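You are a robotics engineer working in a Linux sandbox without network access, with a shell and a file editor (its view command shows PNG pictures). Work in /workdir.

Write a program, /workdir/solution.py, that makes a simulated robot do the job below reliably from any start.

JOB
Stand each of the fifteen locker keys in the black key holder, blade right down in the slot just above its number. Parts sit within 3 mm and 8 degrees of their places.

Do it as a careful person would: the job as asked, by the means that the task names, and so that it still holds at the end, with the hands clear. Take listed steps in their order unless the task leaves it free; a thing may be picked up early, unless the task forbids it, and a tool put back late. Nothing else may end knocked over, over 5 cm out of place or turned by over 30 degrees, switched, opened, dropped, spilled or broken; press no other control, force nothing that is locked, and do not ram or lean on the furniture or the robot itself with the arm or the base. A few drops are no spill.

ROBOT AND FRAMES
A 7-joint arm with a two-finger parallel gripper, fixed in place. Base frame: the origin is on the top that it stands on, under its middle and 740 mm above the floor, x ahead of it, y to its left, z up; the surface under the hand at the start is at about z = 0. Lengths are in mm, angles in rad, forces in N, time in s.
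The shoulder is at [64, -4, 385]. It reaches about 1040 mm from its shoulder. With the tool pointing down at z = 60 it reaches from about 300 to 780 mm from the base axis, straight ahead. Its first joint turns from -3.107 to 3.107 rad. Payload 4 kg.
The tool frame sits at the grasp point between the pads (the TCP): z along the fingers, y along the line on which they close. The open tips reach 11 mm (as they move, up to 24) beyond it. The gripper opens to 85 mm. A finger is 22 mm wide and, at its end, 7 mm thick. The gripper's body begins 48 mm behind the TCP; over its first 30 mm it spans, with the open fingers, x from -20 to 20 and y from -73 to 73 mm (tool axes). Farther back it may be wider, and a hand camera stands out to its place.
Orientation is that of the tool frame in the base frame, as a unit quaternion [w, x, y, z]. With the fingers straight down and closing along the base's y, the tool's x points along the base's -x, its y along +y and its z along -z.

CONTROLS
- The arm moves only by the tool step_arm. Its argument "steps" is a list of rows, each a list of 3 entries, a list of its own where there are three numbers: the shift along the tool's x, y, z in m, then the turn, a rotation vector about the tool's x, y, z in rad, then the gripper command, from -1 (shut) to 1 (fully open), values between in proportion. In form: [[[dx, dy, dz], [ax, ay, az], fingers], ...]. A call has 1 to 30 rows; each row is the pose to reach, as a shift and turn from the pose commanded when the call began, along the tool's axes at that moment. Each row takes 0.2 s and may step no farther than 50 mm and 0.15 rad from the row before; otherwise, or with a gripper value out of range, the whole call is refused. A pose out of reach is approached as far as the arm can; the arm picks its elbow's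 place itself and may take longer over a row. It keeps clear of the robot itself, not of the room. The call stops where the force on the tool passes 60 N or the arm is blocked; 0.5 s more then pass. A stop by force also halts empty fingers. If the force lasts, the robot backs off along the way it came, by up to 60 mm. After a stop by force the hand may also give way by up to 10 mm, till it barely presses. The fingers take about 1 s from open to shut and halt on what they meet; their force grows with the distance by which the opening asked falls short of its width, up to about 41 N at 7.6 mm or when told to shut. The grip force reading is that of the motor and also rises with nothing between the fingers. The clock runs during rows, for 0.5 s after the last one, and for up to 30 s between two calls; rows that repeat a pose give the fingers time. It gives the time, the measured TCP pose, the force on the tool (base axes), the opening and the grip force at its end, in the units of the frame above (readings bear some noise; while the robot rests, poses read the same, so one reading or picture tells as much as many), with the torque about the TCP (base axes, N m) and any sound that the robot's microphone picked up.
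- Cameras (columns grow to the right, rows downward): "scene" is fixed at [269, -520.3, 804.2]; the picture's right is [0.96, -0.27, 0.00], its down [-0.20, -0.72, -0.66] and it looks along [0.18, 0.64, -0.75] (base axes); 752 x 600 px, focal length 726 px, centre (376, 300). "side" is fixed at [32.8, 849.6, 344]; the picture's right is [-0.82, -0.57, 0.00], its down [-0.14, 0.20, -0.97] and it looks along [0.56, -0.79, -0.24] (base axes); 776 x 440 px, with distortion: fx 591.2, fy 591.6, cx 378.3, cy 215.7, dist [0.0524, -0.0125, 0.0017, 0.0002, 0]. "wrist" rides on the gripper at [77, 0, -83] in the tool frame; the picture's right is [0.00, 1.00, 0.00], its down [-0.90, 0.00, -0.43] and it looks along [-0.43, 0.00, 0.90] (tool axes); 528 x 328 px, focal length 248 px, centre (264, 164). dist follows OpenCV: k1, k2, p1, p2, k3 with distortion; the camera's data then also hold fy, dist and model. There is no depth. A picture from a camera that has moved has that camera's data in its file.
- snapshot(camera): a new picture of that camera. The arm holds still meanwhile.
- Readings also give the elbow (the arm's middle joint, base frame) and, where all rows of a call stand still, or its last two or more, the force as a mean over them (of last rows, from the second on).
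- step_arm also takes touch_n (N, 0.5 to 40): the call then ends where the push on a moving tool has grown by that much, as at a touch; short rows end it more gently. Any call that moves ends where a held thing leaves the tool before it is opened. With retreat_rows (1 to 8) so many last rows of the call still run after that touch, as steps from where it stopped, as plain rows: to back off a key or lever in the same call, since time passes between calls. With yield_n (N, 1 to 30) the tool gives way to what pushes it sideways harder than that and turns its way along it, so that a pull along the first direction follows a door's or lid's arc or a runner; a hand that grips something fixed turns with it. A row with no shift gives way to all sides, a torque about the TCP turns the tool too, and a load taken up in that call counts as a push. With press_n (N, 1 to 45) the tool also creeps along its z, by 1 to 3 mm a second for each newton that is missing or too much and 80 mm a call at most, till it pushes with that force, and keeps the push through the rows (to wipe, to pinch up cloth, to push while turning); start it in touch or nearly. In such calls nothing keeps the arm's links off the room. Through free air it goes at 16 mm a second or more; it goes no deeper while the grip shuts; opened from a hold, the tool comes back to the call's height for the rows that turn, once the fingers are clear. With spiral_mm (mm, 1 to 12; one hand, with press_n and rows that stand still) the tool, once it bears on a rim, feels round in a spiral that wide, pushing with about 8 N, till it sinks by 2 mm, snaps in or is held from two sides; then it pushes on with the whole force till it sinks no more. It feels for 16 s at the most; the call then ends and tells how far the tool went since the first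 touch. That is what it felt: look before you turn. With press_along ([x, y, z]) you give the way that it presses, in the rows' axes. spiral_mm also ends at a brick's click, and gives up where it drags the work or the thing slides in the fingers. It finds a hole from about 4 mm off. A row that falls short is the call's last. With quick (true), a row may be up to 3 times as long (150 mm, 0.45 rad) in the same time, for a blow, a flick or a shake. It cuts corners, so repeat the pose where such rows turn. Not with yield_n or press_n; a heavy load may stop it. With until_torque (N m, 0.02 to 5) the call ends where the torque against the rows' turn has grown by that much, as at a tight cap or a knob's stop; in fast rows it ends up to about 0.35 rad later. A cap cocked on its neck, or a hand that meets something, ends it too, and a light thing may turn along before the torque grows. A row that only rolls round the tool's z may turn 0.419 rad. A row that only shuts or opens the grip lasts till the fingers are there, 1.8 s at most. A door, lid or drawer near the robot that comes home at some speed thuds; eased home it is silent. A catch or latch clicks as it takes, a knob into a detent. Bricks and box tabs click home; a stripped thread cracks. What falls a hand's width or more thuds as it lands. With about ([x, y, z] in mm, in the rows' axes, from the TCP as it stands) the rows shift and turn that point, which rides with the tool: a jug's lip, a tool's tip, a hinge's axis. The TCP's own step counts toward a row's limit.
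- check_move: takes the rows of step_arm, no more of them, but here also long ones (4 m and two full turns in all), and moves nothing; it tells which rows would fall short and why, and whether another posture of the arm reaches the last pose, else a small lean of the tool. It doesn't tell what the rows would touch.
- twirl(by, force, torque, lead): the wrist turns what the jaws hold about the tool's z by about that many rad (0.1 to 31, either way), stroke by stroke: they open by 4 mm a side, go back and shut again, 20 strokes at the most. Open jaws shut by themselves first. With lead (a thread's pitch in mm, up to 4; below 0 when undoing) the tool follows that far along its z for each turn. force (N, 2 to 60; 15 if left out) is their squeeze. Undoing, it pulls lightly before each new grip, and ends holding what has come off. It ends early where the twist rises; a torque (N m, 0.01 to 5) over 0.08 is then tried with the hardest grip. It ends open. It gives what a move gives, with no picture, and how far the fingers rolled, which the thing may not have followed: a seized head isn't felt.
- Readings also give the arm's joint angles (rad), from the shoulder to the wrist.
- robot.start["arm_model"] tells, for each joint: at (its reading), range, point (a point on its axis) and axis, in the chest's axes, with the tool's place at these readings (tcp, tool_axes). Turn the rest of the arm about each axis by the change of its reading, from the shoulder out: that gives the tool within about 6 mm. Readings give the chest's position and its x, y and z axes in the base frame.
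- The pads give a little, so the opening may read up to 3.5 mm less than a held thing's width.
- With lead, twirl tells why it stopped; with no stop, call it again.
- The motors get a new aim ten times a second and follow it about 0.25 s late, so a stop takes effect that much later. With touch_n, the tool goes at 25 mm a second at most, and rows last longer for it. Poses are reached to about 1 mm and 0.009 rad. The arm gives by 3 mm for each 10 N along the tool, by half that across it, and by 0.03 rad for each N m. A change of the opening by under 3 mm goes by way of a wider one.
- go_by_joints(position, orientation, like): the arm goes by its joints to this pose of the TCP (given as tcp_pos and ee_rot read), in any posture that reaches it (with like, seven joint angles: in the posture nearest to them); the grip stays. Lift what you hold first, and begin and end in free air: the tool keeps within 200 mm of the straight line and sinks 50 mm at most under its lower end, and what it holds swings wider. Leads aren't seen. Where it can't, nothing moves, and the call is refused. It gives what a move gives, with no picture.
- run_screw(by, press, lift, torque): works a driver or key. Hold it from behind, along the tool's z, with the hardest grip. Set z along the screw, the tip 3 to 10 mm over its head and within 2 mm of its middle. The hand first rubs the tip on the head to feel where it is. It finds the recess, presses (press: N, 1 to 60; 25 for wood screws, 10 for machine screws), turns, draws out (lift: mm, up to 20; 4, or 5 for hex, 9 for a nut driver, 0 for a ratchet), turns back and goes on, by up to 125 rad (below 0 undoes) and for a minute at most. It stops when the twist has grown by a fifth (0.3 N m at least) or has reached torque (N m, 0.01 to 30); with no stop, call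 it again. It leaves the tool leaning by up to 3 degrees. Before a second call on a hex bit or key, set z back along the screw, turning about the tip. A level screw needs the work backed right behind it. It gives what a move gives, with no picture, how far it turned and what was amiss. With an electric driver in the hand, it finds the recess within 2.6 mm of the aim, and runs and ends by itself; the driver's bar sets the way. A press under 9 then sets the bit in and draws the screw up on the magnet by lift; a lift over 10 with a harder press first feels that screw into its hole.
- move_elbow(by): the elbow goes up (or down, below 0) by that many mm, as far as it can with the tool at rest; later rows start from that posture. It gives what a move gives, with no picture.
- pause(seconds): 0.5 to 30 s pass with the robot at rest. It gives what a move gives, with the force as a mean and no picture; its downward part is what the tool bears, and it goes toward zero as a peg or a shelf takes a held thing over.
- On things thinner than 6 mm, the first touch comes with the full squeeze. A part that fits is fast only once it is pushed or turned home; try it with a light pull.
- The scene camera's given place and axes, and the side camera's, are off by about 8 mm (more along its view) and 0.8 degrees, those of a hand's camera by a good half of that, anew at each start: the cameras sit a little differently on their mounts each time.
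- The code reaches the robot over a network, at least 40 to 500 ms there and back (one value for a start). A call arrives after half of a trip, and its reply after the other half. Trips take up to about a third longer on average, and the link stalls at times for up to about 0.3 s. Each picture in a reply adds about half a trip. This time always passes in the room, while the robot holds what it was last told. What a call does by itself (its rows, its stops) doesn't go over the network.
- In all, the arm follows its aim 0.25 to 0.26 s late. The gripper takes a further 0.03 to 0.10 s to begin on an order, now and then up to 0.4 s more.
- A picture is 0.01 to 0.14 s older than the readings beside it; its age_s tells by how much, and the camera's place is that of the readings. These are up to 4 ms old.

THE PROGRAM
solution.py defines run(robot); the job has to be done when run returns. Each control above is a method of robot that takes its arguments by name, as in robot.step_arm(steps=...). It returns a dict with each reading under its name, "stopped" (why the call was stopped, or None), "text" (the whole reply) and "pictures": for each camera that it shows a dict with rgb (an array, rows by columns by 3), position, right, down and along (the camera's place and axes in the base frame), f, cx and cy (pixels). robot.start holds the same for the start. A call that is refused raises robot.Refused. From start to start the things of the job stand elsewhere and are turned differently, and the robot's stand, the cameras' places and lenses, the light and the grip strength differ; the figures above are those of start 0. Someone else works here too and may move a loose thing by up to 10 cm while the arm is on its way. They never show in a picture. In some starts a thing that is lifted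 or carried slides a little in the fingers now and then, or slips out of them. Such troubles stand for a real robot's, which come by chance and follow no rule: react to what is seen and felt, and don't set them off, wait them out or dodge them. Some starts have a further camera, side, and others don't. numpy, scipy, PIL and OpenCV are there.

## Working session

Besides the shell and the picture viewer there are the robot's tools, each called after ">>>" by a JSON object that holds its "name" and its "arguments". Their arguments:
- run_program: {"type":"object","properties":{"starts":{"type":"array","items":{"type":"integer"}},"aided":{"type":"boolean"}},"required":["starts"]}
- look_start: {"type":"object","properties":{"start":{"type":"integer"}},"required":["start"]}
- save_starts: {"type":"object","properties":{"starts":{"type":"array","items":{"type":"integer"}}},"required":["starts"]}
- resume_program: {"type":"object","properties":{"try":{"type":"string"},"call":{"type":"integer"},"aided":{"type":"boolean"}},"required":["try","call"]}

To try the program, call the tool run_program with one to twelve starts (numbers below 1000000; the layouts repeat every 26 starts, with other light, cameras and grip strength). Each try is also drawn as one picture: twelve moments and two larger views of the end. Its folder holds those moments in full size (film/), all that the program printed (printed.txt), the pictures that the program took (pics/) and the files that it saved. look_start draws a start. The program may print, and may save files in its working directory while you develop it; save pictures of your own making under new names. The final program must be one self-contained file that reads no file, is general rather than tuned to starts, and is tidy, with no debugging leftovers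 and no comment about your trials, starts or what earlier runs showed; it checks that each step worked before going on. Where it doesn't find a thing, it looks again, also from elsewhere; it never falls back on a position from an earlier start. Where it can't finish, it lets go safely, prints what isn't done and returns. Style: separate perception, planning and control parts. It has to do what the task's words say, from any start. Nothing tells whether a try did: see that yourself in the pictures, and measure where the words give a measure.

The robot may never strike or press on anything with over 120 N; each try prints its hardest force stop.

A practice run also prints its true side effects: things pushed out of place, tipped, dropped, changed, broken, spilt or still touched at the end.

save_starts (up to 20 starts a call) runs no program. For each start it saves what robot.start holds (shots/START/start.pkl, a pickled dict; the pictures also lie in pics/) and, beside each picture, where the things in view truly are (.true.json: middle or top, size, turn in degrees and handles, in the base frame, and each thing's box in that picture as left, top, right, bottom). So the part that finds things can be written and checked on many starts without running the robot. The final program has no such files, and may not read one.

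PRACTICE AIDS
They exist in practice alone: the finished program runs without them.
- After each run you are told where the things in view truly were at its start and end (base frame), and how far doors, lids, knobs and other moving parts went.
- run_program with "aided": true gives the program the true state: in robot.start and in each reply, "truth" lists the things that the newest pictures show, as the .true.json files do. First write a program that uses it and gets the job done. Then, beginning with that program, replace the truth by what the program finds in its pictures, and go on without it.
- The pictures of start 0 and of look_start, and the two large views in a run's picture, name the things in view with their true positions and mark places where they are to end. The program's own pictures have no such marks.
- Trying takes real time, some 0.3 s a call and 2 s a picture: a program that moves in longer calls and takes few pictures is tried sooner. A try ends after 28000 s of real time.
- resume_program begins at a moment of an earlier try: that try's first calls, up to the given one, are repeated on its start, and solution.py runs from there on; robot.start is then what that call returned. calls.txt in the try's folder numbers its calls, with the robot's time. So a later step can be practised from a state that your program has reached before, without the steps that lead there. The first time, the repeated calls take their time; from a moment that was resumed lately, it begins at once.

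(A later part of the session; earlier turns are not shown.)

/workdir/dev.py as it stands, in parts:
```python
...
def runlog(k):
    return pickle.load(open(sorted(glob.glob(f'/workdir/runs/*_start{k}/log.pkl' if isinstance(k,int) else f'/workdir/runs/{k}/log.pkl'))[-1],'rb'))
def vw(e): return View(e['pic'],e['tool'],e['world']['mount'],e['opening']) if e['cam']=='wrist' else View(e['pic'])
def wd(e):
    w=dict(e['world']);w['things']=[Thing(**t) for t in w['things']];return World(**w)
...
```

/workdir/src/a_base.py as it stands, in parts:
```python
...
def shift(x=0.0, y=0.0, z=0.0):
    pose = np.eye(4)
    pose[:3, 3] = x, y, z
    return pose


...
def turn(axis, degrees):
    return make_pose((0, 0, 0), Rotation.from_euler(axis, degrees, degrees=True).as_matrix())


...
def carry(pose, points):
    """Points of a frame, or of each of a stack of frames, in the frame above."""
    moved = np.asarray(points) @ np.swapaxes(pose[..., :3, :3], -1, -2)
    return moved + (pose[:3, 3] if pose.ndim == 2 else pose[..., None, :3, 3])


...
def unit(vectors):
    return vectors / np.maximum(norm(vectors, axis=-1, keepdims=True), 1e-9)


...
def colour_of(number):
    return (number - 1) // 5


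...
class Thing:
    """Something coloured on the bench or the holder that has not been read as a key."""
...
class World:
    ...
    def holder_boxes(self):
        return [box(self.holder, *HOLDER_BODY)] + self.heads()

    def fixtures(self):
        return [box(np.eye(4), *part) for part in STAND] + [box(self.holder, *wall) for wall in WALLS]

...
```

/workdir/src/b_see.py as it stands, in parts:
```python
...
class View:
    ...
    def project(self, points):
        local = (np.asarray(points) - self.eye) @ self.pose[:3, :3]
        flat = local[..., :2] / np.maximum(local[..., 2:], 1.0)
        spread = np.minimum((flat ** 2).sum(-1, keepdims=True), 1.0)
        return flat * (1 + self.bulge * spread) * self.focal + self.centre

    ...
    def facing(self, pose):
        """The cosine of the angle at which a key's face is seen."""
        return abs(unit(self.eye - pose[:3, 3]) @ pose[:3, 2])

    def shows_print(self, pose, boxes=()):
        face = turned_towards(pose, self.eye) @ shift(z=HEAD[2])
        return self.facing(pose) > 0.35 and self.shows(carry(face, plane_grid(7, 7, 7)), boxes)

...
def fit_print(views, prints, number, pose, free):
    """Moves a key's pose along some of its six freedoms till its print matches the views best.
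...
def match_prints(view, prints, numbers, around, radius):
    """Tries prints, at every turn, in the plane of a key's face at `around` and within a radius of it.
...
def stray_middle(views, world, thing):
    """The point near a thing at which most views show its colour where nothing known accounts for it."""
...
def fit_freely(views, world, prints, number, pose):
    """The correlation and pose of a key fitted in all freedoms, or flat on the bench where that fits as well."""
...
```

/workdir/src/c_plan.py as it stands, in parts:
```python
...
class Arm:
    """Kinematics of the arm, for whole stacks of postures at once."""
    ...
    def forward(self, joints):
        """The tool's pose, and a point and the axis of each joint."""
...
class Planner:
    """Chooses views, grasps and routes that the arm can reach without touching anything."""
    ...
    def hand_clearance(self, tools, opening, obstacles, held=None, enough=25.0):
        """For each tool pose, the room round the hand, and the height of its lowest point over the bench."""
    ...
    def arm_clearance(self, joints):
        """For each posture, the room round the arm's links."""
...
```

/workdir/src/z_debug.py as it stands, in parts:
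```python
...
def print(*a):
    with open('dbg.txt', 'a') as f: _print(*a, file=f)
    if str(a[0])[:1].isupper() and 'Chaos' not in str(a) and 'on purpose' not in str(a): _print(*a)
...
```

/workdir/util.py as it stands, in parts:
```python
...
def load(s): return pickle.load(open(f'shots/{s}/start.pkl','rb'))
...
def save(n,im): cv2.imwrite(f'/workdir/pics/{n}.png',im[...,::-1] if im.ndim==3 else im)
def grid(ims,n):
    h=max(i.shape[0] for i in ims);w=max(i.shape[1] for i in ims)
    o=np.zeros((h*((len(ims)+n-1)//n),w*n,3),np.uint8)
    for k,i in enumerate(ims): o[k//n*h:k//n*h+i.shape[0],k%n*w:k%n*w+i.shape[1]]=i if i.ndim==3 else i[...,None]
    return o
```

```bash
cd /workdir && grep -n 'STOP\|REFUSED' runs/014_start34/dbg.txt | grep -v 'touch' | head -20; echo; grep -E 'dq (0\.[1-9]|[1-9])' runs/014_start34/dbg.txt | head -20; cat runs/014_start34/printed.txt | head -40; tail -40 runs/014_start34/dbg.txt | cut -c1-200
```

```text
114:  [108] step t204.6 p[472.5 301.   94. ] f[-0.2  1.9  1.3] w0.0  STOP stopped in row 2: the held thing left the tool; the commanded pose is now the measured one
620:  [607] step t1075.4 p[144.7 655.5  84. ] f[0.1 0.  0.6] w0.1  STOP stopped in row 1: the held thing left the tool; the commanded pose is now the measured one
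628:616 go_by_joints REFUSED it found no way there; nothing moved
760:  [739] step t1312.7 p[512.1 425.3  33.4] f[-0.4  0.4  1.2] w27.8  STOP stopped in row 5: the force on the tool changed by as much as was asked; the commanded pose now lies on the row's line, as far along as the tool got
814:  [791] step t1402.6 p[ 28.9 469.9  28.5] f[ 0.3 -0.3  1. ] w30.1  STOP stopped in row 4: the force on the tool changed by as much as was asked; the commanded pose now lies on the row's line, as far along as the tool got
894:  [865] step t1532.1 p[515.2 329.6  25.8] f[-0.6  0.   0.2] w28.0  STOP stopped in row 4: the force on the tool changed by as much as was asked; the commanded pose now lies on the row's line, as far along as the tool got
953:  [916] step t1614.7 p[515.  498.5  81.2] f[-0.1 -0.6 -0.2] w0.0  STOP stopped in row 1: the held thing left the tool; the commanded pose is now the measured one

  [4] go_b t8.6 p[346.4 457.9 189.3] f[ 0.  -0.6 -0.1] w85.1 dq 0.10 
Key 5: the key slipped out of the fingers
Key 1: the key was not found
Key 1: the key was not found
Key 2: the key slipped out of the fingers
Key 2: it found no way there; nothing moved
Key 7: the key slipped out of the fingers
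Key 8: the key was not found
Key 8: the key was not found
Key 14: there is no free way for the arm
Key 14: the key was not found
Key 14: the key was not found
Key 11: there is no free way for the arm
Key 11: the key was not found
Key 11: the key was not found
Key 13: there is no free way for the arm
Key 13: the key was not found
Key 13: the key was not found
Key 12: there is no free way for the arm
Key 12: the key was not found
Key 12: the key was not found
Key 1: the key was not found
Key 1: the key was not found
Key 1: the key was not found
Key 8: the key was not found
Key 8: the key was not found
Key 8: the key was not found
Key 11: the key was not found
Key 11: the key was not found
Key 11: the key was not found
Key 12: the key was not found
Key 12: the key was not found
Key 12: the key was not found
Key 13: the key was not found
Key 13: the key was not found
Key 13: the key was not found
Key 14: the key was not found
Key 14: the key was not found
Key 14: the key was not found
Key 2: there is no free way for the arm
Key 2: the key was not found
  [1172] pic229 scene
Key 8: the key was not found
  [1173] step t2956.9 p[316.6 357.7 333.8] f[-0.2  0.3  0. ] w70.5  
  [1174] step t2957.6 p[316.6 357.6 333.6] f[-0.2 -0.7 -0.1] w70.5  
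  [1175] pic230 scene
Key 11: the key was not found
  [1176] step t2990.7 p[316.8 356.1 338.2] f[-0.4  0.9  0.7] w70.5  
  [1177] step t2991.5 p[316.8 356.1 338.1] f[0.5 0.1 0.3] w70.5  
  [1178] pic231 scene
Key 11: the key was not found
  [1179] step t3024.9 p[317.3 354.1 343.7] f[-0.3 -0.2 -0.7] w70.5  
  [1180] step t3025.7 p[317.3 354.1 343.6] f[ 0.8 -0.1 -0.6] w70.5  
  [1181] pic232 scene
Key 12: the key was not found
  [1182] step t3058.9 p[316.8 352.5 347.9] f[-0.2 -0.1  0.9] w70.5  
  [1183] step t3059.7 p[316.7 352.5 347.9] f[ 0.7  0.4 -0.5] w70.5  
  [1184] pic233 scene
Key 12: the key was not found
  [1185] step t3092.8 p[317.4 350.  353. ] f[ 0.5 -0.2  0. ] w70.5  
  [1186] step t3093.6 p[317.5 350.1 353. ] f[-0.3  0.2  0.3] w70.5  
  [1187] pic234 scene
Key 13: the key was not found
  [1188] step t3126.7 p[318.2 348.8 358.4] f[-0.4 -0.6  0.7] w70.5  
  [1189] step t3127.5 p[318.1 348.8 358.2] f[-0.2  0.2 -0.5] w70.5  
  [1190] pic235 scene
Key 13: the key was not found
  [1191] step t3160.2 p[318.5 347.1 362.7] f[-0.3  0.   1.2] w70.5  
  [1192] step t3161.0 p[318.5 347.1 362.7] f[ 0.1 -0.5  0.2] w70.5  
  [1193] pic236 scene
Key 14: the key was not found
  [1194] step t3194.2 p[318.2 346.4 367.7] f[-0.4  0.5 -0.2] w70.5  
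  [1195] step t3195.0 p[318.4 345.6 367.6] f[-0.3  0.3 -0.3] w70.5  
  [1196] pic237 scene
Key 14: the key was not found
  [1197] step t3227.8 p[318.6 344.6 372.5] f[-0.3 -0.1 -0.2] w70.5  
  [1198] step t3228.6 p[318.7 344.5 372.4] f[-0.1  0.2  0.3] w70.5  
review {1, 2, 3, 4, 5, 6, 7, 8, 9, 10, 11, 12, 13, 14, 15}
  [1199] step t3250.6 p[320. 342. 377.] f[0.5 0.2 0.4] w70.5  
  [1200] step t3251.4 p[319.9 342.2 376.9] f[ 0.3  0.3 -0.4] w70.5  
Not done: keys [1, 2, 3, 4, 5, 6, 7, 8, 9, 10, 11, 12, 13, 14, 15] were not seen to stand in their slots.
```

```bash
cd /workdir && sed -n 245,285p runs/014_start38/dbg.txt | cut -c1-220; echo ......; grep -n 'no free way' runs/014_start34/dbg.txt | head -2;  n=$(grep -n 'no free way' runs/014_start34/dbg.txt | head -1 | cut -d: -f1); sed -n "$((n-40)),$((n+8))p" runs/014_start34/dbg.txt | cut -c1-200
```

```text
  [235] step t481.4 p[ 380.5 -281.1   56. ] f[-0.5 -0.3 -0.4] w36.9  
  [236] step t483.3 p[ 380.  -281.9  122.5] f[ 0.3 -0.4 -0.4] w36.9  
  [238] pic45 wrist
fills_seat (4, np.True_)
plan KEY 3 holder w28.0 spin-0 lean44 cost10.8 at[-218.91 -181.35  -26.  ]
  [239] step t486.2 p[ 380.2 -281.8  122.1] f[-0.1 -0.2 -0.1] w40.1  
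  [240] go_b t490.7 p[ 329.2 -213.2  112.3] f[-0.4 -0.2  1.1] w40.1 dq 0.04 
  [241] go_b t494.0 p[ 278.5 -143.4  101.9] f[-0.1 -0.1 -0.4] w40.1 dq 0.04 
  [242] go_b t497.1 p[227.2 -75.1  91.3] f[ 0.2  0.8 -0.5] w40.1 dq 0.02 
  [243] go_b t499.7 p[176.3  -5.6  81.1] f[0.4 0.4 0.3] w40.1 dq 0.03 
  [245] pic46 wrist
update_world ([2, 3, 6, 7, 8, 9, 10, 11, 12, 13, 14, 15], [])
refind_key (3, array([-0.03,  0.26,  0.  ,  0.  ,  0.  ,  0.48]), np.float64(0.93))
  [246] step t505.1 p[176.3  -6.   26.1] f[ 0.2  0.1 -1.1] w40.1  
  [247] step t506.5 p[176.3  -6.   26.4] f[-0.7 -0.3 -0.8] w28.5  
  [248] step t508.1 p[176.8  -6.3  82.2] f[ 0.4 -0.8 -0.1] w28.5  
  [249] go_b t511.2 p[258.  -80.7  96.5] f[-0.4  0.2  0.3] w28.5 dq 0.04 
  [250] go_b t514.4 p[ 339.8 -155.6  111.7] f[-0.6 -0.4  0.2] w28.5 dq 0.05 
  [251] go_b t517.5 p[ 420.1 -230.1  126.9] f[-0.3 -0.1 -0.6] w28.5 dq 0.04 
  [252] step t519.6 p[ 412.2 -236.7  131.7] f[ 0.1  0.3 -0.1] w28.5  
  [253] step t522.1 p[ 431.2 -233.7  142.6] f[0.  0.1 0.1] w0.0  STOP stopped in row 5: the arm was blocked (hand on something outside); the commanded pose is now the measured one
Chaos drop 3 [  3.73  86.21 110.34]
Key 3: dropped on purpose
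  [254] step t523.2 p[ 430.9 -232.6  147.2] f[ 0.1 -1.4 -0.2] w0.0  
  [255] step t525.2 p[ 431.2 -232.7  147.4] f[-0.1 -0.2  0. ] w69.9  
  [256] go_b t528.9 p[ 480.6 -230.9  180.8] f[-0.7 -0.8  0.7] w69.9 dq 0.04 
  [258] pic47 wrist
update_world ([2, 6, 7, 8, 9, 10, 11, 12, 13, 14, 15], [(0, [9.0, 72.0, 7.0])])
  [259] pic48 scene
  [260] go_b t534.2 p[ 493.4 -204.6   97.3] f[ 0.8 -0.2  0.1] w69.9 dq 0.06 
  [262] pic49 wrist
update_world ([2, 6, 7, 8, 9, 10, 11, 12, 13, 14, 15], [(0, [10.0, 72.0, 7.0])])
  [263] go_b t538.2 p[ 466.1 -237.8  129.6] f[-0.2 -0.1 -0.2] w69.9 dq 0.04 
  [265] pic50 wrist
update_world ([2, 6, 7, 8, 9, 10, 11, 12, 13, 14, 15], [(0, [9.0, 72.0, 7.0])])
  [266] go_b t543.1 p[ 452.3 -289.7  109.8] f[-0.8 -0.8  0.1] w69.9 dq 0.00 
  [268] pic51 wrist
  [269] go_b t547.4 p[ 448.5 -235.9  109.6] f[-0.5 -0.4  0.4] w69.9 dq 0.01 
  [270] go_b t549.8 p[ 444.3 -182.3  109.9] f[-0.5  0.7  0.3] w69.9 dq 0.00 
  [272] pic52 wrist
  [273] go_b t556.9 p[ 410.3 -221.9  131.2] f[-0.3  0.5 -0.1] w69.9 dq 0.04 
......
1102:Key 14: there is no free way for the arm
1115:Key 11: there is no free way for the arm
   seat err [0.06 0.15 0.02]
  [1027] step t1808.3 p[323.9 522.5  59.4] f[-0.4  0.4  0.2] w36.7  
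  [1028] step t1809.9 p[324.2 523.2 122.4] f[ 1.   0.8 -0.7] w36.7  
  [1030] pic192 wrist
fills_seat (7, np.True_)
plan KEY 8 holder w28.0 spin-0 lean36 cost6.2 at[289.35 101.06 -26.  ]
  [1031] step t1812.0 p[324.2 523.2 122.1] f[ 0.5 -1.   0. ] w40.0  
  [1032] go_b t1813.3 p[343.9 527.  119.4] f[-0.7  0.8 -0.2] w40.0 dq 0.01 
  [1033] go_b t1815.9 p[475.4 500.7 107.7] f[ 0.6 -0.9 -0.9] w40.0 dq 0.02 
  [1034] go_b t1818.4 p[531.8 376.9  95.5] f[-0.2 -0.6  1. ] w40.0 dq 0.01 
  [1035] go_b t1821.2 p[473.7 209.2  84.6] f[-0.2 -0.7  0.1] w40.0 dq 0.01 
  [1036] go_b t1822.2 p[457.7 180.9  82.8] f[0.2 0.2 0.9] w40.0 dq 0.01 
  [1038] pic193 wrist
update_world ([2, 8, 11, 12, 13, 14], [(0, [-185.0, 30.0, -25.0]), (0, [425.0, -142.0, -25.0]), (2, [472.0, 38.0, -25.0])])
refind_key (8, array([ 0.08, -0.49,  0.  ,  0.  ,  0.  ,  0.11]), np.float64(0.95))
  [1039] step t1826.4 p[457.6 182.7  27.3] f[-0.1 -0.1  0.2] w40.0  
  [1040] step t1827.2 p[457.7 181.   27. ] f[-0.6  0.1  0.6] w40.0  
  [1041] step t1828.4 p[457.8 181.1  27.2] f[ 0.  -0.2  0.3] w28.1  
  [1042] step t1829.8 p[456.5 180.9  82. ] f[-0.2  0.2 -0.5] w28.1  
  [1043] go_b t1831.4 p[450.2 195.8 110.4] f[0.5 0.1 0.5] w28.1 dq 0.03 
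  [1044] go_b t1834.2 p[410.5 282.7 122.9] f[-0.5 -1.  -0.9] w28.1 dq 0.02 
  [1045] go_b t1836.7 p[370.1 369.7 135.5] f[ 0.   0.  -0.6] w28.1 dq 0.02 
  [1046] go_b t1839.4 p[331.1 455.8 148.1] f[ 0.9 -0.1  0.4] w28.1 dq 0.01 
  [1047] go_b t1840.7 p[323.6 470.7 125.6] f[-0.2 -0.1  0.4] w28.1 dq 0.00 
  [1048] step t1845.0 p[342.6 477.3 130.5] f[ 0.2 -0.7 -0.6] w28.1  
  [1049] step t1847.2 p[302.5 428.5 138.3] f[ 0.3 -0.7 -0.3] w0.0  
Chaos drop 8 [ 41.76 -42.25 106.16]
Key 8: dropped on purpose
  [1050] step t1847.9 p[303.3 426.7 143.3] f[ 0.  0. -1.] w0.0  
  [1051] step t1849.7 p[303.6 426.3 143.6] f[ 0.  -0.4 -0.3] w70.4  
  [1052] pic194 scene
Key 8: the key was not found
  [1053] step t1870.0 p[303.8 425.  148.1] f[-0.6 -0.2 -0.4] w70.4  
  [1054] step t1870.8 p[303.8 425.  147.9] f[0.2 0.7 0.2] w70.4  
  [1055] pic195 scene
Key 8: the key was not found
  [1056] step t1890.5 p[304.5 422.6 152.7] f[-0.2 -0.2 -0.6] w70.4  
  [1057] step t1891.3 p[304.4 422.8 152.6] f[ 0.1  0.1 -0.9] w70.4  
plan KEY 14 bench w28.0 spin-0 lean0 cost6.4 at[ -22.79 -136.41  -26.  ]
  [1058] step t1893.1 p[304.5 422.8 152.6] f[-0.2  0.6  0.4] w40.3  
Key 14: there is no free way for the arm
  [1059] step t1895.2 p[304.5 420.6 157.1] f[0.5 0.6 0.1] w40.3  
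  [1060] step t1896.3 p[304.5 420.5 157.3] f[-0.8  0.2 -0.4] w70.4  
  [1061] pic196 scene
Key 14: the key was not found
  [1062] step t1927.9 p[304.7 419.2 162.2] f[ 0.7 -0.6  0.3] w70.4  
  [1063] step t1928.7 p[304.7 419.2 162.2] f[ 0.5 -0.4  0.2] w70.4  
  [1064] pic197 scene
Key 14: the key was not found
```

View /workdir/runs/014_start34/film.png

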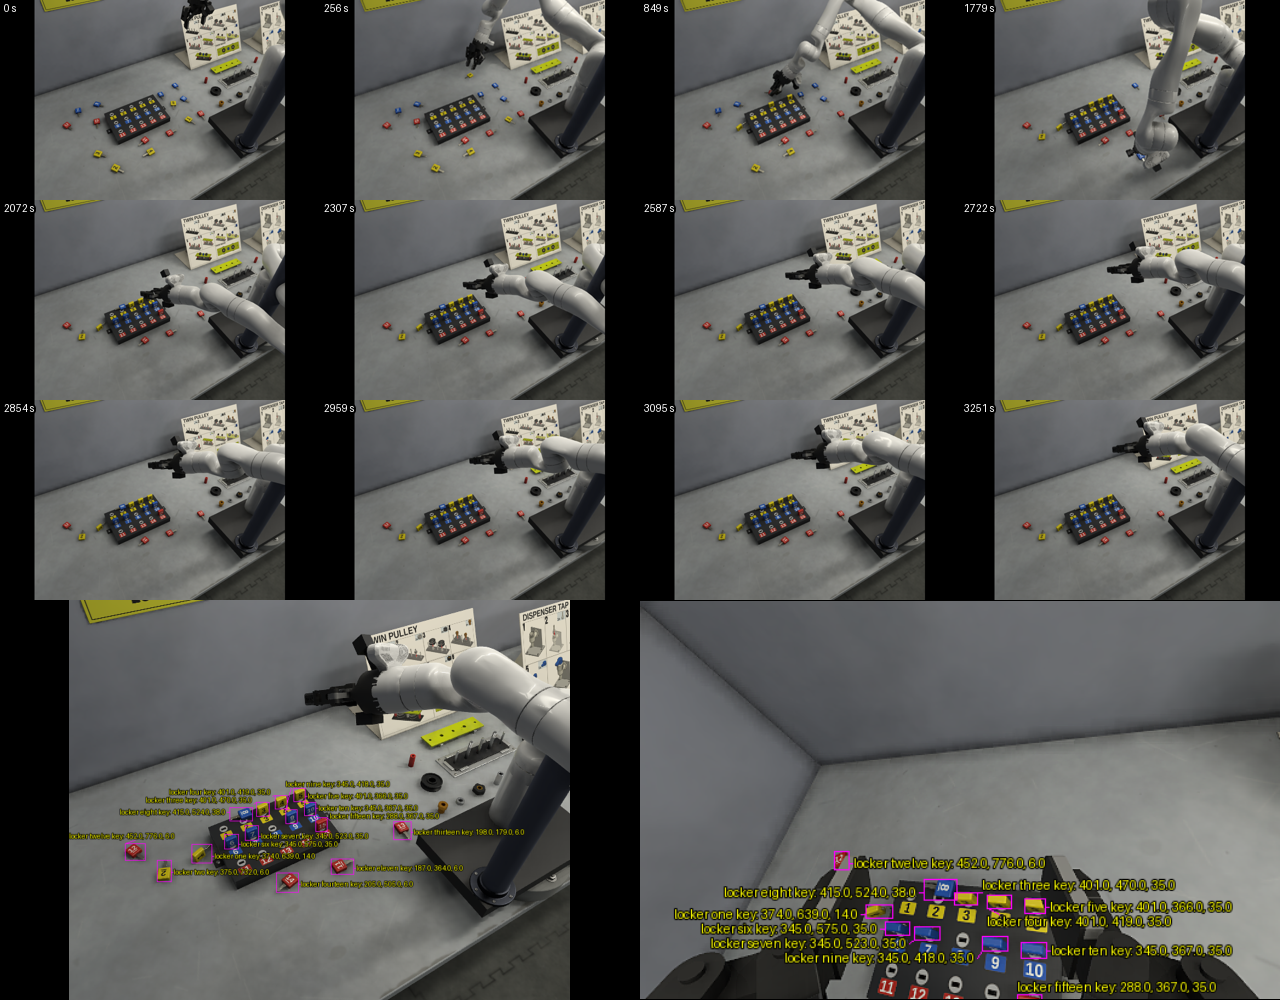

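```bash
cd /workdir && cat > solution.py <<'E'
import pickle
def run(robot):
    s = robot.start
    print({k: s[k] for k in ('tcp_pos','ee_rot','joint angles','elbow','stopped') if k in s})
E
```

```text
(no output)
```

>>> {"name": "resume_program", "arguments": {"try": "014_start38", "call": 253}}

```text
start 38: the program ran to its end; ended at 522 s after 0 calls; force stops 0; side effects: pressed on wally- with the arm or base; picture: runs/015_start38/film.png
truly, at the start (base frame, mm): locker one key middle [177.0, -421.0, 6.0], turned -107.0 degrees; locker two key middle [160.0, 50.0, 6.0], turned -83.0 degrees; locker three key middle [153.0, -15.0, 6.0], turned -69.0 degrees; locker four key middle [140.0, -231.0, 6.0], turned 167.0 degrees; locker five key middle [273.0, -420.0, 6.0], turned -126.0 degrees; locker six key middle [419.0, -415.0, 6.0], turned -88.0 degrees; locker seven key middle [459.0, 46.0, 6.0], turned -92.0 degrees; locker eight key middle [418.0, -486.0, 6.0], turned -117.0 degrees; locker nine key middle [510.0, -65.0, 6.0], turned -53.0 degrees; locker ten key middle [308.0, -492.0, 6.0], turned -95.0 degrees; locker eleven key middle [181.0, -337.0, 6.0], turned 21.0 degrees; locker twelve key middle [252.0, 48.0, 6.0], turned -109.0 degrees; locker thirteen key middle [221.0, -547.0, 6.0], turned -118.0 degrees; locker fourteen key middle [194.0, -134.0, 6.0], turned -179.0 degrees; locker fifteen key middle [355.0, -29.0, 6.0], turned -68.0 degrees
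truly, at the end (base frame, mm): locker one key middle [401.0, -126.0, 35.0], turned 90.0 degrees; locker two key middle [160.0, 50.0, 6.0], turned -83.0 degrees; locker three key middle [422.0, -250.0, 38.0], turned 21.0 degrees; locker four key middle [401.0, -282.0, 35.0], turned -90.0 degrees; locker five key middle [401.0, -334.0, 35.0], turned 91.0 degrees; locker six key middle [419.0, -415.0, 6.0], turned -88.0 degrees; locker seven key middle [459.0, 46.0, 6.0], turned -92.0 degrees; locker eight key middle [418.0, -486.0, 6.0], turned -117.0 degrees; locker nine key middle [510.0, -65.0, 6.0], turned -53.0 degrees; locker ten key middle [308.0, -492.0, 6.0], turned -95.0 degrees; locker eleven key middle [181.0, -337.0, 6.0], turned 21.0 degrees; locker twelve key middle [252.0, 48.0, 6.0], turned -109.0 degrees; locker thirteen key middle [221.0, -547.0, 6.0], turned -118.0 degrees; locker fourteen key middle [194.0, -134.0, 6.0], turned -179.0 degrees; locker fifteen key middle [355.0, -29.0, 6.0], turned -68.0 degrees
{'tcp_pos': [431.3, -233.6, 142.3], 'ee_rot': [-0.5, 0.027, 0.86, -0.1], 'joint angles': [-0.091, 1.396, 0.578, 0.853, 0.009, 1.881, -2.702], 'elbow': [471.0, -43.0, 454.7], 'stopped': 'stopped in row 5: the arm was blocked (hand on something outside); the commanded pose is now the measured one'}
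```

>>> {"name": "resume_program", "arguments": {"try": "014_start34", "call": 1051}}

```text
start 34: the program ran to its end; ended at 1852 s after 0 calls; force stops 0; side effects: none; picture: runs/016_start34/film.png
truly, at the start (base frame, mm): locker one key middle [198.0, 248.0, 6.0], turned -69.0 degrees; locker two key middle [139.0, 651.0, 6.0], turned -54.0 degrees; locker three key middle [237.0, 692.0, 6.0], turned -46.0 degrees; locker four key middle [144.0, 509.0, 6.0], turned -177.0 degrees; locker five key middle [325.0, 268.0, 6.0], turned -119.0 degrees; locker six key middle [412.0, 289.0, 6.0], turned -97.0 degrees; locker seven key middle [516.0, 711.0, 6.0], turned -99.0 degrees; locker eight key middle [434.0, 180.0, 6.0], turned -87.0 degrees; locker nine key middle [514.0, 604.0, 6.0], turned -48.0 degrees; locker ten key middle [326.0, 192.0, 6.0], turned -69.0 degrees; locker eleven key middle [187.0, 364.0, 6.0], turned 0.0 degrees; locker twelve key middle [452.0, 776.0, 6.0], turned -66.0 degrees; locker thirteen key middle [198.0, 179.0, 6.0], turned -95.0 degrees; locker fourteen key middle [205.0, 505.0, 6.0], turned -165.0 degrees; locker fifteen key middle [404.0, 652.0, 6.0], turned -103.0 degrees; cable guard middle [386.0, 10.0, 20.0], turned -90.0 degrees
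truly, at the end (base frame, mm): locker one key middle [374.0, 639.0, 14.0], turned -68.0 degrees; locker two key middle [360.0, 531.0, 38.0], turned 168.0 degrees; locker three key middle [401.0, 470.0, 35.0], turned 92.0 degrees; locker four key middle [401.0, 419.0, 35.0], turned 90.0 degrees; locker five key middle [400.0, 367.0, 35.0], turned 90.0 degrees; locker six key middle [329.0, 691.0, 6.0], turned -46.0 degrees; locker seven key middle [522.0, 566.0, 6.0], turned 136.0 degrees; locker eight key middle [599.0, 405.0, 14.0], turned -54.0 degrees; locker nine key middle [368.0, 472.0, 38.0], turned -88.0 degrees; locker ten key middle [618.0, 205.0, 6.0], turned 117.0 degrees; locker eleven key middle [187.0, 364.0, 6.0], turned 0.0 degrees; locker twelve key middle [452.0, 776.0, 6.0], turned -66.0 degrees; locker thirteen key middle [198.0, 179.0, 6.0], turned -95.0 degrees; locker fourteen key middle [205.0, 505.0, 6.0], turned -165.0 degrees; locker fifteen key middle [289.0, 366.0, 35.0], turned -92.0 degrees; brass bush middle [206.0, 50.0, 14.0], turned -90.0 degrees
{'tcp_pos': [303.4, 426.5, 143.0], 'ee_rot': [-0.198, 0.857, -0.005, 0.476], 'joint angles': [2.388, 1.51, 1.154, 2.257, 0.293, -0.291, -2.368], 'elbow': [-239.8, 294.0, 407.3], 'stopped': None}
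```

```bash
cd /workdir && cat util.py | head -30; ls shots | tr '\n' ' '; cat > t.py <<'E'
from dev import *
for s,run,q in ((38,'014_start38',[-0.091, 1.396, 0.578, 0.853, 0.009, 1.881, -2.702]),(34,'014_start34',[2.388, 1.51, 1.154, 2.257, 0.293, -0.291, -2.368])):
    d=load(s%26);arm=Arm(d);R=runlog(run);w=wd(R['log'][46]);P=Planner(arm,w)
    q=np.array(q);T,pts,ax=arm.forward(q)
    print(s,'shoulder',arm.shoulder,'tool',T[:3,3],T[:3,2]);print(pts);print('in holder',carry(inv(w.holder),pts), carry(inv(w.holder),T[:3,3]))
    print('arm clear',P.arm_clearance(q[None]),'hand',P.hand_clearance(T[None],30,w.fixtures(),enough=200))
    print(w.holder[:3,3],w.holder[:3,0], arm.limits)
E
python3 t.py
```

```text
import pickle,numpy as np,cv2,json
def load(s): return pickle.load(open(f'shots/{s}/start.pkl','rb'))
def proj(p,X):
    X=np.asarray(X,float)-p['position']; x=X@p['right'];y=X@p['down'];z=X@p['along']
    x=x/z;y=y/z
    if 'dist' in p:
        k1,k2,p1,p2,k3=p['dist'];r=x*x+y*y;g=1+k1*r+k2*r*r+k3*r**3
        x,y=x*g+2*p1*x*y+p2*(r+2*x*x),y*g+p1*(r+2*y*y)+2*p2*x*y
    u=np.stack([p['f']*x+p['cx'],p.get('fy',p['f'])*y+p['cy']],-1)
    u[z<=0]=-1e4
    return u
def rect(p,x0,x1,y0,y1,z,res):
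    xs,ys=np.meshgrid(np.arange(x0,x1,res),np.arange(y1,y0,-res))
    u=proj(p,np.stack([xs,ys,xs*0+z],-1)).astype(np.float32)-.5
    return cv2.remap(p['rgb'],u[...,0],u[...,1],cv2.INTER_CUBIC)
def back(p,u,z):
    d=p['along']+(u[0]-p['cx'])/p['f']*p['right']+(u[1]-p['cy'])/p['f']*p['down']
    return p['position']+d*(z-p['position'][2])/d[2]
def save(n,im): cv2.imwrite(f'/workdir/pics/{n}.png',im[...,::-1] if im.ndim==3 else im)
def grid(ims,n):
    h=max(i.shape[0] for i in ims);w=max(i.shape[1] for i in ims)
    o=np.zeros((h*((len(ims)+n-1)//n),w*n,3),np.uint8)
    for k,i in enumerate(ims): o[k//n*h:k//n*h+i.shape[0],k%n*w:k%n*w+i.shape[1]]=i if i.ndim==3 else i[...,None]
    return o
0 1 10 11 12 13 14 15 16 17 18 19 2 20 21 22 23 24 25 3 4 5 6 7 8 9 38 shoulder [ 59.9    0.32 384.9 ] tool [ 431.78 -233.7   142.5 ] [-0.86 -0.15 -0.48]
[[  59.9     0.32  256.6 ]
 [  59.41   -5.03  384.9 ]
 [ 265.18  -30.13  421.58]
 [ 472.59  -43.62  454.68]
 [ 623.13 -138.02  345.62]
 [ 699.1  -188.57  291.82]
 [ 554.42 -212.95  211.01]]
in holder [[-230.37 -285.04  224.34]
 [-225.02 -285.53  352.64]
 [-199.87  -79.77  389.32]
 [-186.34  127.64  422.43]
 [ -91.91  278.16  313.36]
 [ -41.34  354.12  259.56]
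 [ -17.    209.44  178.75]] [  3.73  86.8  110.24]
arm clear [-27.12] hand (array([48]), array([117.04]))
[ 344.98 -229.99   32.26] [ 0. -1.  0.] [[-3.05 -2.2  -3.05  0.03 -3.05 -2.04 -3.05]
 [ 3.05  2.2   3.05  2.53  3.05  2.04  3.05]]
34 shoulder [ 59.9    0.12 384.7 ] tool [303.07 426.56 142.69] [ 0.82  0.34 -0.47]
[[  59.9     0.12  256.4 ]
 [  63.6     3.99  384.7 ]
 [ -85.2   152.29  397.48]
 [-240.44  294.31  404.5 ]
 [ -48.37  312.75  325.39]
 [  50.27  322.94  288.11]
 [ 187.07  378.99  209.35]]
in holder [[ 470.4  -284.4   224.26]
 [ 466.53 -280.71  352.56]
 [ 318.38 -429.66  365.33]
 [ 176.53 -585.05  372.36]
 [ 157.88 -393.    293.24]
 [ 147.59 -294.37  255.96]
 [  91.4  -157.63  177.21]] [ 43.71 -41.68 110.55]
arm clear [-37.17] hand (array([148]), array([114.87]))
[344.8  470.22  32.14] [-0. -1.  0.] [[-3.05 -2.2  -3.05  0.03 -3.05 -2.04 -3.05]
 [ 3.05  2.2   3.05  2.53  3.05  2.04  3.05]]
```

View /workdir/runs/015_start38/film.png

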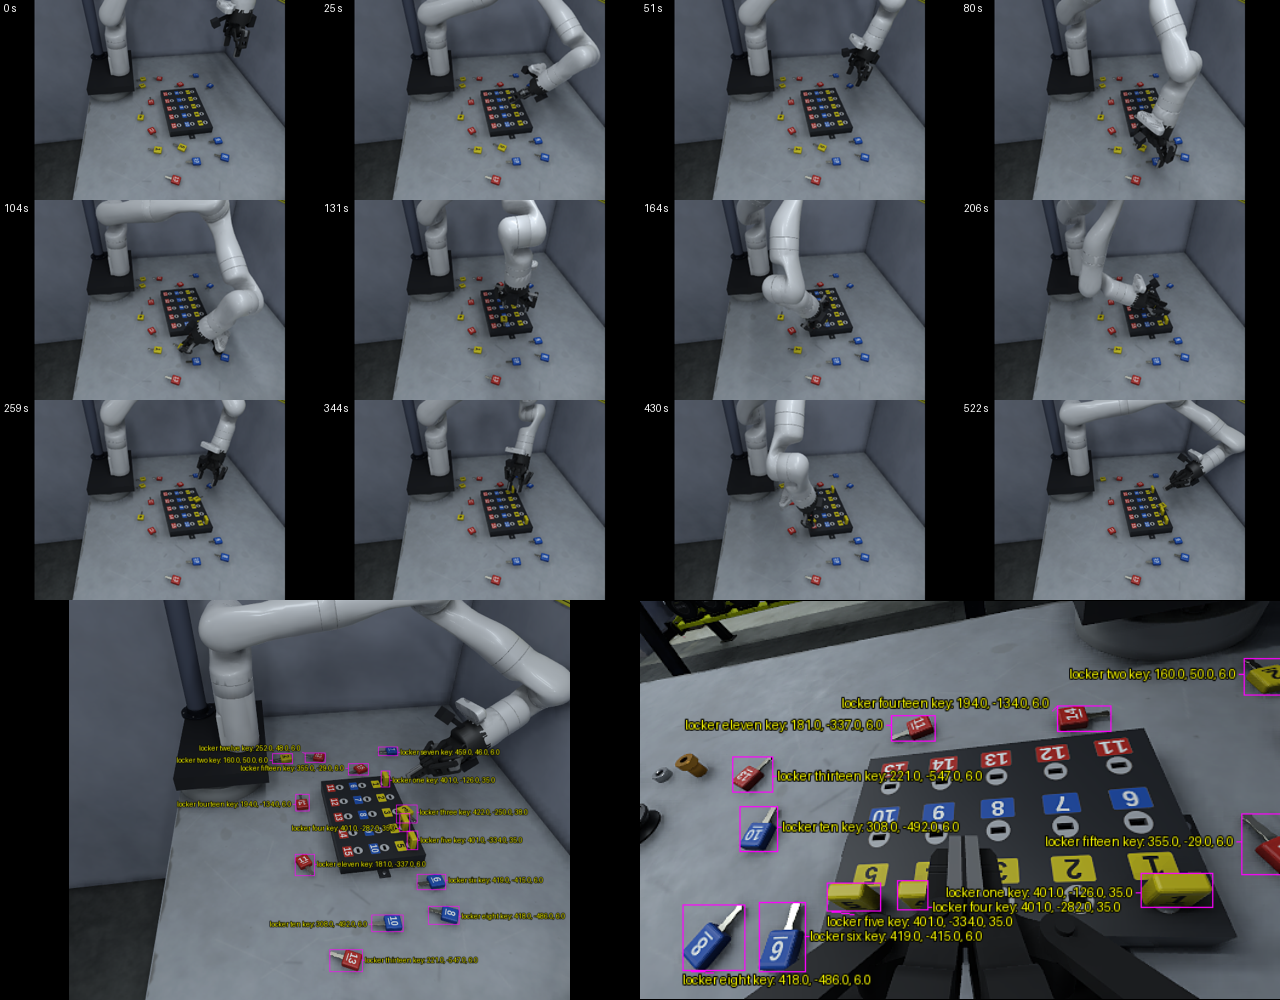

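```bash
cd /workdir && cat > solution.py <<'E'
def run(robot):
    for by in (150, 400):
        s = robot.move_elbow(by=by)
        print({k: s[k] for k in ('time','tcp_pos','ee_rot','joint angles','elbow','stopped') if k in s})
    print(s['text'])
E
cat cases.py; python3 cases.py c4.pkl 014_start34 014_start38 014_start1 014_start33
```

```text
from dev import *
def cases(runs):
    """worlds at the first picture after each read_stray; and failed reads"""
    good=[];bad=[]
    for r in runs:
        R=runlog(r);L=R['log'];ls=open(f'runs/{r}/dbg.txt').read().split('\n');pic=0;fresh=False
        for j,l in enumerate(ls):
            m=re.search(r'\] pic(\d+)',l)
            if m: pic=int(m[1])
            if l.startswith('Chaos') or 'slipped' in l: fresh=True
            if l.startswith('read_stray'):
                m=re.match(r'read_stray \((\d+), array\((\[.*?\])\), (\[.*?\]), (None|\(\d+)',l)
                nv,place,nums=int(m[1]),np.array(eval(m[2])),eval(m[3])
                if m[4]=='None': bad.append(dict(run=r,pic=pic,nv=nv,place=place,nums=nums,views=L[pic-nv+1:pic+1],prints=R['prints']))
                elif pic+1<len(L):
                    n=int(m[4][1:]);w=dict(L[pic]['world']);w['loose']=dict(w['loose'])
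                    nx=L[pic+1]['world']
                    K=nx['loose'].get(n)
                    if K is None or ls[j+1].startswith('plan ('):
                        if not (fresh or np.random.rand()<0.15): continue
                        f=read_stray([vw(e) for e in L[pic-nv+1:pic+1]],wd(L[pic]),R['prints'],Thing(colour_of(n),place),nums)
                        if f is None: continue
                        K=f[1]
                    good.append(dict(run=r,pic=pic,n=n,K=K,world=w,fresh=fresh,plan=ls[j+1][:40]));fresh=False
    return good,bad
if __name__=='__main__':
    g,b=cases(sys.argv[2:]);pickle.dump((g,b),open(sys.argv[1],'wb'));print(len(g),len(b))
71 12
```

>>> {"name": "resume_program", "arguments": {"try": "014_start34", "call": 1051}}

```text
start 34: the program ran to its end; ended at 1858 s after 2 calls; force stops 0; side effects: none; picture: runs/017_start34/film.png
truly, at the start (base frame, mm): locker one key middle [198.0, 248.0, 6.0], turned -69.0 degrees; locker two key middle [139.0, 651.0, 6.0], turned -54.0 degrees; locker three key middle [237.0, 692.0, 6.0], turned -46.0 degrees; locker four key middle [144.0, 509.0, 6.0], turned -177.0 degrees; locker five key middle [325.0, 268.0, 6.0], turned -119.0 degrees; locker six key middle [412.0, 289.0, 6.0], turned -97.0 degrees; locker seven key middle [516.0, 711.0, 6.0], turned -99.0 degrees; locker eight key middle [434.0, 180.0, 6.0], turned -87.0 degrees; locker nine key middle [514.0, 604.0, 6.0], turned -48.0 degrees; locker ten key middle [326.0, 192.0, 6.0], turned -69.0 degrees; locker eleven key middle [187.0, 364.0, 6.0], turned 0.0 degrees; locker twelve key middle [452.0, 776.0, 6.0], turned -66.0 degrees; locker thirteen key middle [198.0, 179.0, 6.0], turned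 -95.0 degrees; locker fourteen key middle [205.0, 505.0, 6.0], turned -165.0 degrees; locker fifteen key middle [404.0, 652.0, 6.0], turned -103.0 degrees; cable guard middle [386.0, 10.0, 20.0], turned -90.0 degrees
truly, at the end (base frame, mm): locker one key middle [374.0, 639.0, 14.0], turned -68.0 degrees; locker two key middle [360.0, 531.0, 38.0], turned 168.0 degrees; locker three key middle [401.0, 470.0, 35.0], turned 92.0 degrees; locker four key middle [401.0, 419.0, 35.0], turned 90.0 degrees; locker five key middle [400.0, 367.0, 35.0], turned 90.0 degrees; locker six key middle [329.0, 691.0, 6.0], turned -46.0 degrees; locker seven key middle [522.0, 566.0, 6.0], turned 136.0 degrees; locker eight key middle [599.0, 405.0, 14.0], turned -54.0 degrees; locker nine key middle [368.0, 472.0, 38.0], turned -88.0 degrees; locker ten key middle [618.0, 205.0, 6.0], turned 117.0 degrees; locker eleven key middle [187.0, 364.0, 6.0], turned 0.0 degrees; locker twelve key middle [452.0, 776.0, 6.0], turned -66.0 degrees; locker thirteen key middle [198.0, 179.0, 6.0], turned -95.0 degrees; locker fourteen key middle [205.0, 505.0, 6.0], turned -165.0 degrees; locker fifteen key middle [289.0, 366.0, 35.0], turned -92.0 degrees; brass bush middle [206.0, 50.0, 14.0], turned -90.0 degrees
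{'time': 1855.8, 'tcp_pos': [303.2, 426.6, 143.0], 'ee_rot': [-0.198, 0.857, -0.005, 0.476], 'joint angles': [2.075, 1.155, 0.639, 2.248, -1.0, -0.597, -0.894], 'elbow': [-122.3, 341.5, 552.0], 'stopped': None}
{'time': 1857.6, 'tcp_pos': [303.4, 426.7, 143.1], 'ee_rot': [-0.198, 0.857, -0.005, 0.476], 'joint angles': [1.731, 1.037, 0.175, 2.236, -1.141, -0.988, -0.6], 'elbow': [9.8, 360.1, 598.0], 'stopped': None}
time: 1857.6
tcp_pos: [303.4, 426.7, 143.1]
ee_rot: [-0.198, 0.857, -0.005, 0.476]
ft_force: [-0.2, -0.1, 0.2]
torque: [0.03, 0.03, -0.01]
gripper_width: 70.6
grasp_force: 0.2
joint angles: [1.731, 1.037, 0.175, 2.236, -1.141, -0.988, -0.6]
elbow: [9.8, 360.1, 598.0]
out of reach, approached as far as the arm can: row 1
chest position: [0.1, -0.0, 384.7]
chest axes: [[1.0, 0.0, 0.0], [0.0, 1.0, 0.0], [0.0, 0.0, 1.0]]
```

```bash
cd /workdir && cat > t.py <<'E'
from dev import *
g,b=pickle.load(open('c4.pkl','rb'))
for i,c in enumerate(b):
    e=c['views'][-1];w=wd(e)
    tr={}
    for v in c['views']:
        for t in v['truth'] or []:
            if 'locker' in t['name'] and 'key' in t['name'] and norm(np.array(t['centre'])[:2]-c['place'][:2])<45: tr[t['name']]=t['centre']
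    print(i,c['run'],c['pic'],c['nv'],carry(inv(w.holder),c['place']).round(),c['nums'],tr)
E
python3 t.py
```

```text
0 014_start34 39 4 [-179.   25.  -25.] [1] {'locker one key': [374.0, 639.0, 14.0], 'locker fifteen key': [410.0, 658.0, 6.0]}
1 014_start34 42 7 [-179.   25.  -25.] [1] {'locker one key': [374.0, 639.0, 14.0], 'locker fifteen key': [410.0, 658.0, 6.0]}
2 014_start34 55 4 [ 425. -142.  -25.] [1] {}
3 014_start34 58 7 [ 425. -142.  -25.] [1] {}
4 014_start34 64 4 [-180.   25.  -25.] [1] {'locker one key': [374.0, 639.0, 14.0], 'locker fifteen key': [410.0, 658.0, 6.0]}
5 014_start34 67 7 [-180.   25.  -25.] [1] {'locker one key': [374.0, 639.0, 14.0], 'locker fifteen key': [410.0, 658.0, 6.0]}
6 014_start34 80 4 [ 425. -142.  -25.] [1] {}
7 014_start34 83 7 [ 425. -142.  -25.] [1] {}
8 014_start38 167 5 [-120.   31.    7.] [11] {'locker one key': [401.0, -126.0, 35.0], 'locker six key': [345.0, -126.0, 35.0], 'locker eleven key': [383.0, -100.0, 46.0]}
9 014_start38 200 5 [-8. 14.  7.] [13] {'locker three key': [401.0, -230.0, 35.0], 'locker eight key': [345.0, -230.0, 35.0], 'locker thirteen key': [359.0, -234.0, 46.0]}
10 014_start1 20 5 [41. 60.  7.] [4] {'locker four key': [590.0, 29.0, 46.0]}
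11 014_start33 157 5 [-69. -23.   7.] [14] {'locker six key': [574.0, -345.0, 35.0], 'locker seven key': [522.0, -345.0, 35.0], 'locker fourteen key': [527.0, -320.0, 46.0]}
```

```bash
cd /workdir && cat > t.py <<'E'
from dev import *
g,b=pickle.load(open('c4.pkl','rb'))
c=b[1];ims=[]
for e in c['views']:
    v=vw(e);p=v.project(np.array([374,639,14.])).round().astype(int)
    im=np.pad(np.array(e['pic']['rgb']),((80,80),(80,80),(0,0)))[p[1]+10:p[1]+150,p[0]+10:p[0]+150]
    ims.append(cv2.resize(im,None,fx=2.2,fy=2.2,interpolation=cv2.INTER_CUBIC))
    w=wd(e);d=carry(inv(w.holder),v.eye)-carry(inv(w.holder),c['place']);print(np.degrees(np.arctan2(d[1],d[0])).round(),np.degrees(np.arccos(d[2]/norm(d))).round(),norm(d).round())
save('a',grid(ims,4))
E
python3 t.py
```

```text
160.0 1.0 190.0
15.0 40.0 180.0
75.0 40.0 180.0
-105.0 40.0 180.0
60.0 40.0 180.0
-120.0 40.0 180.0
-60.0 40.0 180.0
```

View /workdir/pics/a.png

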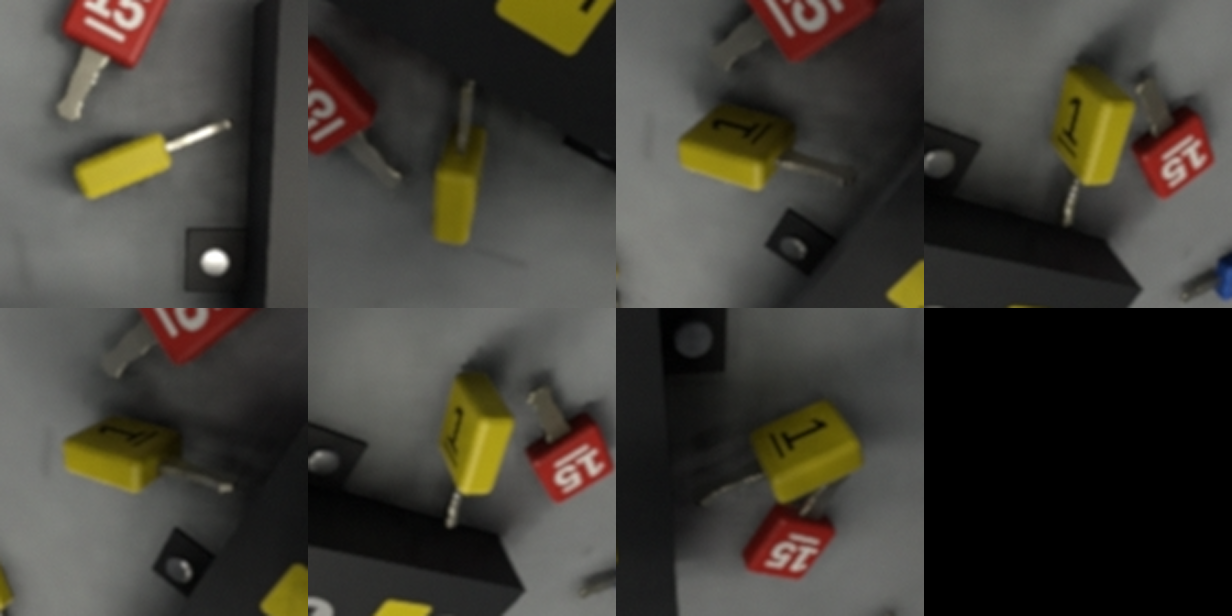

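```bash
cd /workdir && cat > rs.py <<'E'
from dev import *
def trace(c):
    views=[vw(e) for e in c['views']];world=wd(c['views'][-1]);prints=c['prints'];numbers=c['nums'];thing=Thing(colour_of(numbers[0]),c['place'])
    middle, solids = stray_middle(views, world, thing), world.holder_boxes()
    print('middle',middle)
    guesses = []
    for tilt, count in ((0, 1), (25, 6), (48, 12), (70, 15), (90, 16)):
        for heading in np.linspace(0, 360, count, endpoint=False):
            around = shift(*middle) @ turn("z", heading) @ turn("x", tilt)
            view = max(views, key=lambda view: unit(view.eye - middle) @ around[:3, 2] + view.shows_print(around, solids))
            guesses += [(score, number, pose,tilt,heading,views.index(view)) for number, (score, pose) in match_prints(view, prints, numbers, around, 8).items()]
    for s, number, pose,t,h,vi in sorted(guesses, key=lambda guess: -guess[0])[:12]:
        score, p2 = fit_freely(views, world, prints, number, pose)
        print(f'{s:.2f} n{number} t{t} h{h:.0f} v{vi}',[i for i,v in enumerate(views) if v.shows_print(pose,solids)],f'-> {score:.2f}',carry(p2,np.array([0,-12.,0])),p2[2,:3],[(i,round(v.facing(p2),2).item(),round(fit_print([v],prints,number,p2,(0,1))[0],2).item()) for i,v in enumerate(views) if v.shows_print(p2,solids)])
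if __name__=='__main__':
    g,b=pickle.load(open(sys.argv[1],'rb'))
    for i in sys.argv[2:]: trace(b[int(i)])
E
python3 rs.py c4.pkl 1; python3 - <<'E'
from dev import *
g,b=pickle.load(open('c3.pkl','rb'))
for i,c in enumerate(b):
    e=c['views'][-1];w=wd(e)
    tr={}
    for v in c['views']:
        for t in v['truth'] or []:
            if 'locker' in t['name'] and 'key' in t['name'] and norm(np.array(t['centre'])[:2]-c['place'][:2])<45: tr[t['name'].split()[1]]=t['centre']
    print(i,c['run'],c['pic'],c['nv'],carry(inv(w.holder),c['place']).round(),c['nums'],tr)
E
```

```text
middle [370.1  649.69  14.14]
0.69 n1 t90 h292 v6 [2, 3, 4, 5, 6] -> 0.65 [374.83 638.74  13.42] [1.   0.02 0.01] [(2, 0.52, 0.6), (3, 0.53, 0.76), (4, 0.4, 0.54), (5, 0.41, 0.72), (6, 0.66, 0.69)]
0.59 n1 t90 h270 v3 [2, 3, 4, 5, 6] -> 0.65 [374.82 638.75  13.41] [1.   0.02 0.01] [(2, 0.51, 0.6), (3, 0.53, 0.75), (4, 0.39, 0.55), (5, 0.41, 0.72), (6, 0.67, 0.69)]
0.59 n1 t48 h150 v0 [0, 2, 3, 4, 5] -> 0.26 [372.02 663.5    5.59] [0.59 0.26 0.77] [(0, 0.76, 0.58), (1, 0.44, 0.37), (2, 0.86, 0.32), (4, 0.77, 0.33), (5, 0.37, 0.15)]
0.59 n1 t90 h112 v2 [2, 3, 4, 5, 6] -> 0.65 [374.83 638.74  13.42] [1.   0.02 0.01] [(2, 0.52, 0.6), (3, 0.53, 0.76), (4, 0.4, 0.54), (5, 0.41, 0.72), (6, 0.66, 0.69)]
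0.58 n1 t25 h180 v0 [0, 1, 2, 3, 4, 5, 6] -> 0.40 [378.79 666.95  25.16] [-0.54  0.04  0.84] [(0, 0.87, 0.57), (1, 0.6, 0.45), (3, 0.95, 0.55), (4, 0.36, 0.31), (5, 0.9, 0.5), (6, 0.94, 0.4)]
0.57 n1 t25 h120 v0 [0, 1, 2, 3, 4, 5, 6] -> 0.23 [371.85 665.19   9.54] [0.56 0.13 0.82] [(0, 0.81, 0.57), (1, 0.54, 0.33), (2, 0.91, 0.32), (4, 0.83, 0.33), (5, 0.37, 0.14)]
0.57 n1 t0 h0 v0 [0, 1, 2, 3, 4, 5, 6] -> 0.23 [371.65 665.27   9.77] [0.56 0.11 0.82] [(0, 0.81, 0.57), (1, 0.54, 0.32), (2, 0.91, 0.32), (4, 0.83, 0.33), (5, 0.37, 0.14)]
0.55 n1 t90 h135 v6 [6] -> 0.00 [376.74 643.05  10.72] [ 0.94  0.34 -0.  ] [(6, 0.64, 0.56)]
0.55 n1 t90 h315 v6 [6] -> 0.00 [376.74 643.05  10.72] [0.94 0.34 0.  ] [(6, 0.64, 0.56)]
0 013_start33 95 5 [-74.  48.   7.] [6] {'one': [574.0, -401.0, 35.0], 'two': [522.0, -401.0, 35.0], 'six': [543.0, -381.0, 46.0]}
1 013_start33 99 9 [-74.  48.   7.] [6] {'one': [574.0, -401.0, 35.0], 'two': [522.0, -401.0, 35.0], 'six': [543.0, -381.0, 46.0]}
2 013_start33 115 5 [-74.  50.   7.] [6] {'one': [574.0, -401.0, 35.0], 'two': [522.0, -401.0, 35.0], 'six': [543.0, -381.0, 46.0]}
3 013_start33 119 9 [-74.  50.   7.] [6] {'one': [574.0, -401.0, 35.0], 'two': [522.0, -401.0, 35.0], 'six': [543.0, -381.0, 46.0]}
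4 013_start33 137 5 [12. 36.  7.] [6, 9] {'three': [470.0, -401.0, 35.0], 'four': [418.0, -401.0, 35.0], 'eight': [470.0, -345.0, 35.0], 'nine': [447.0, -380.0, 46.0]}
```

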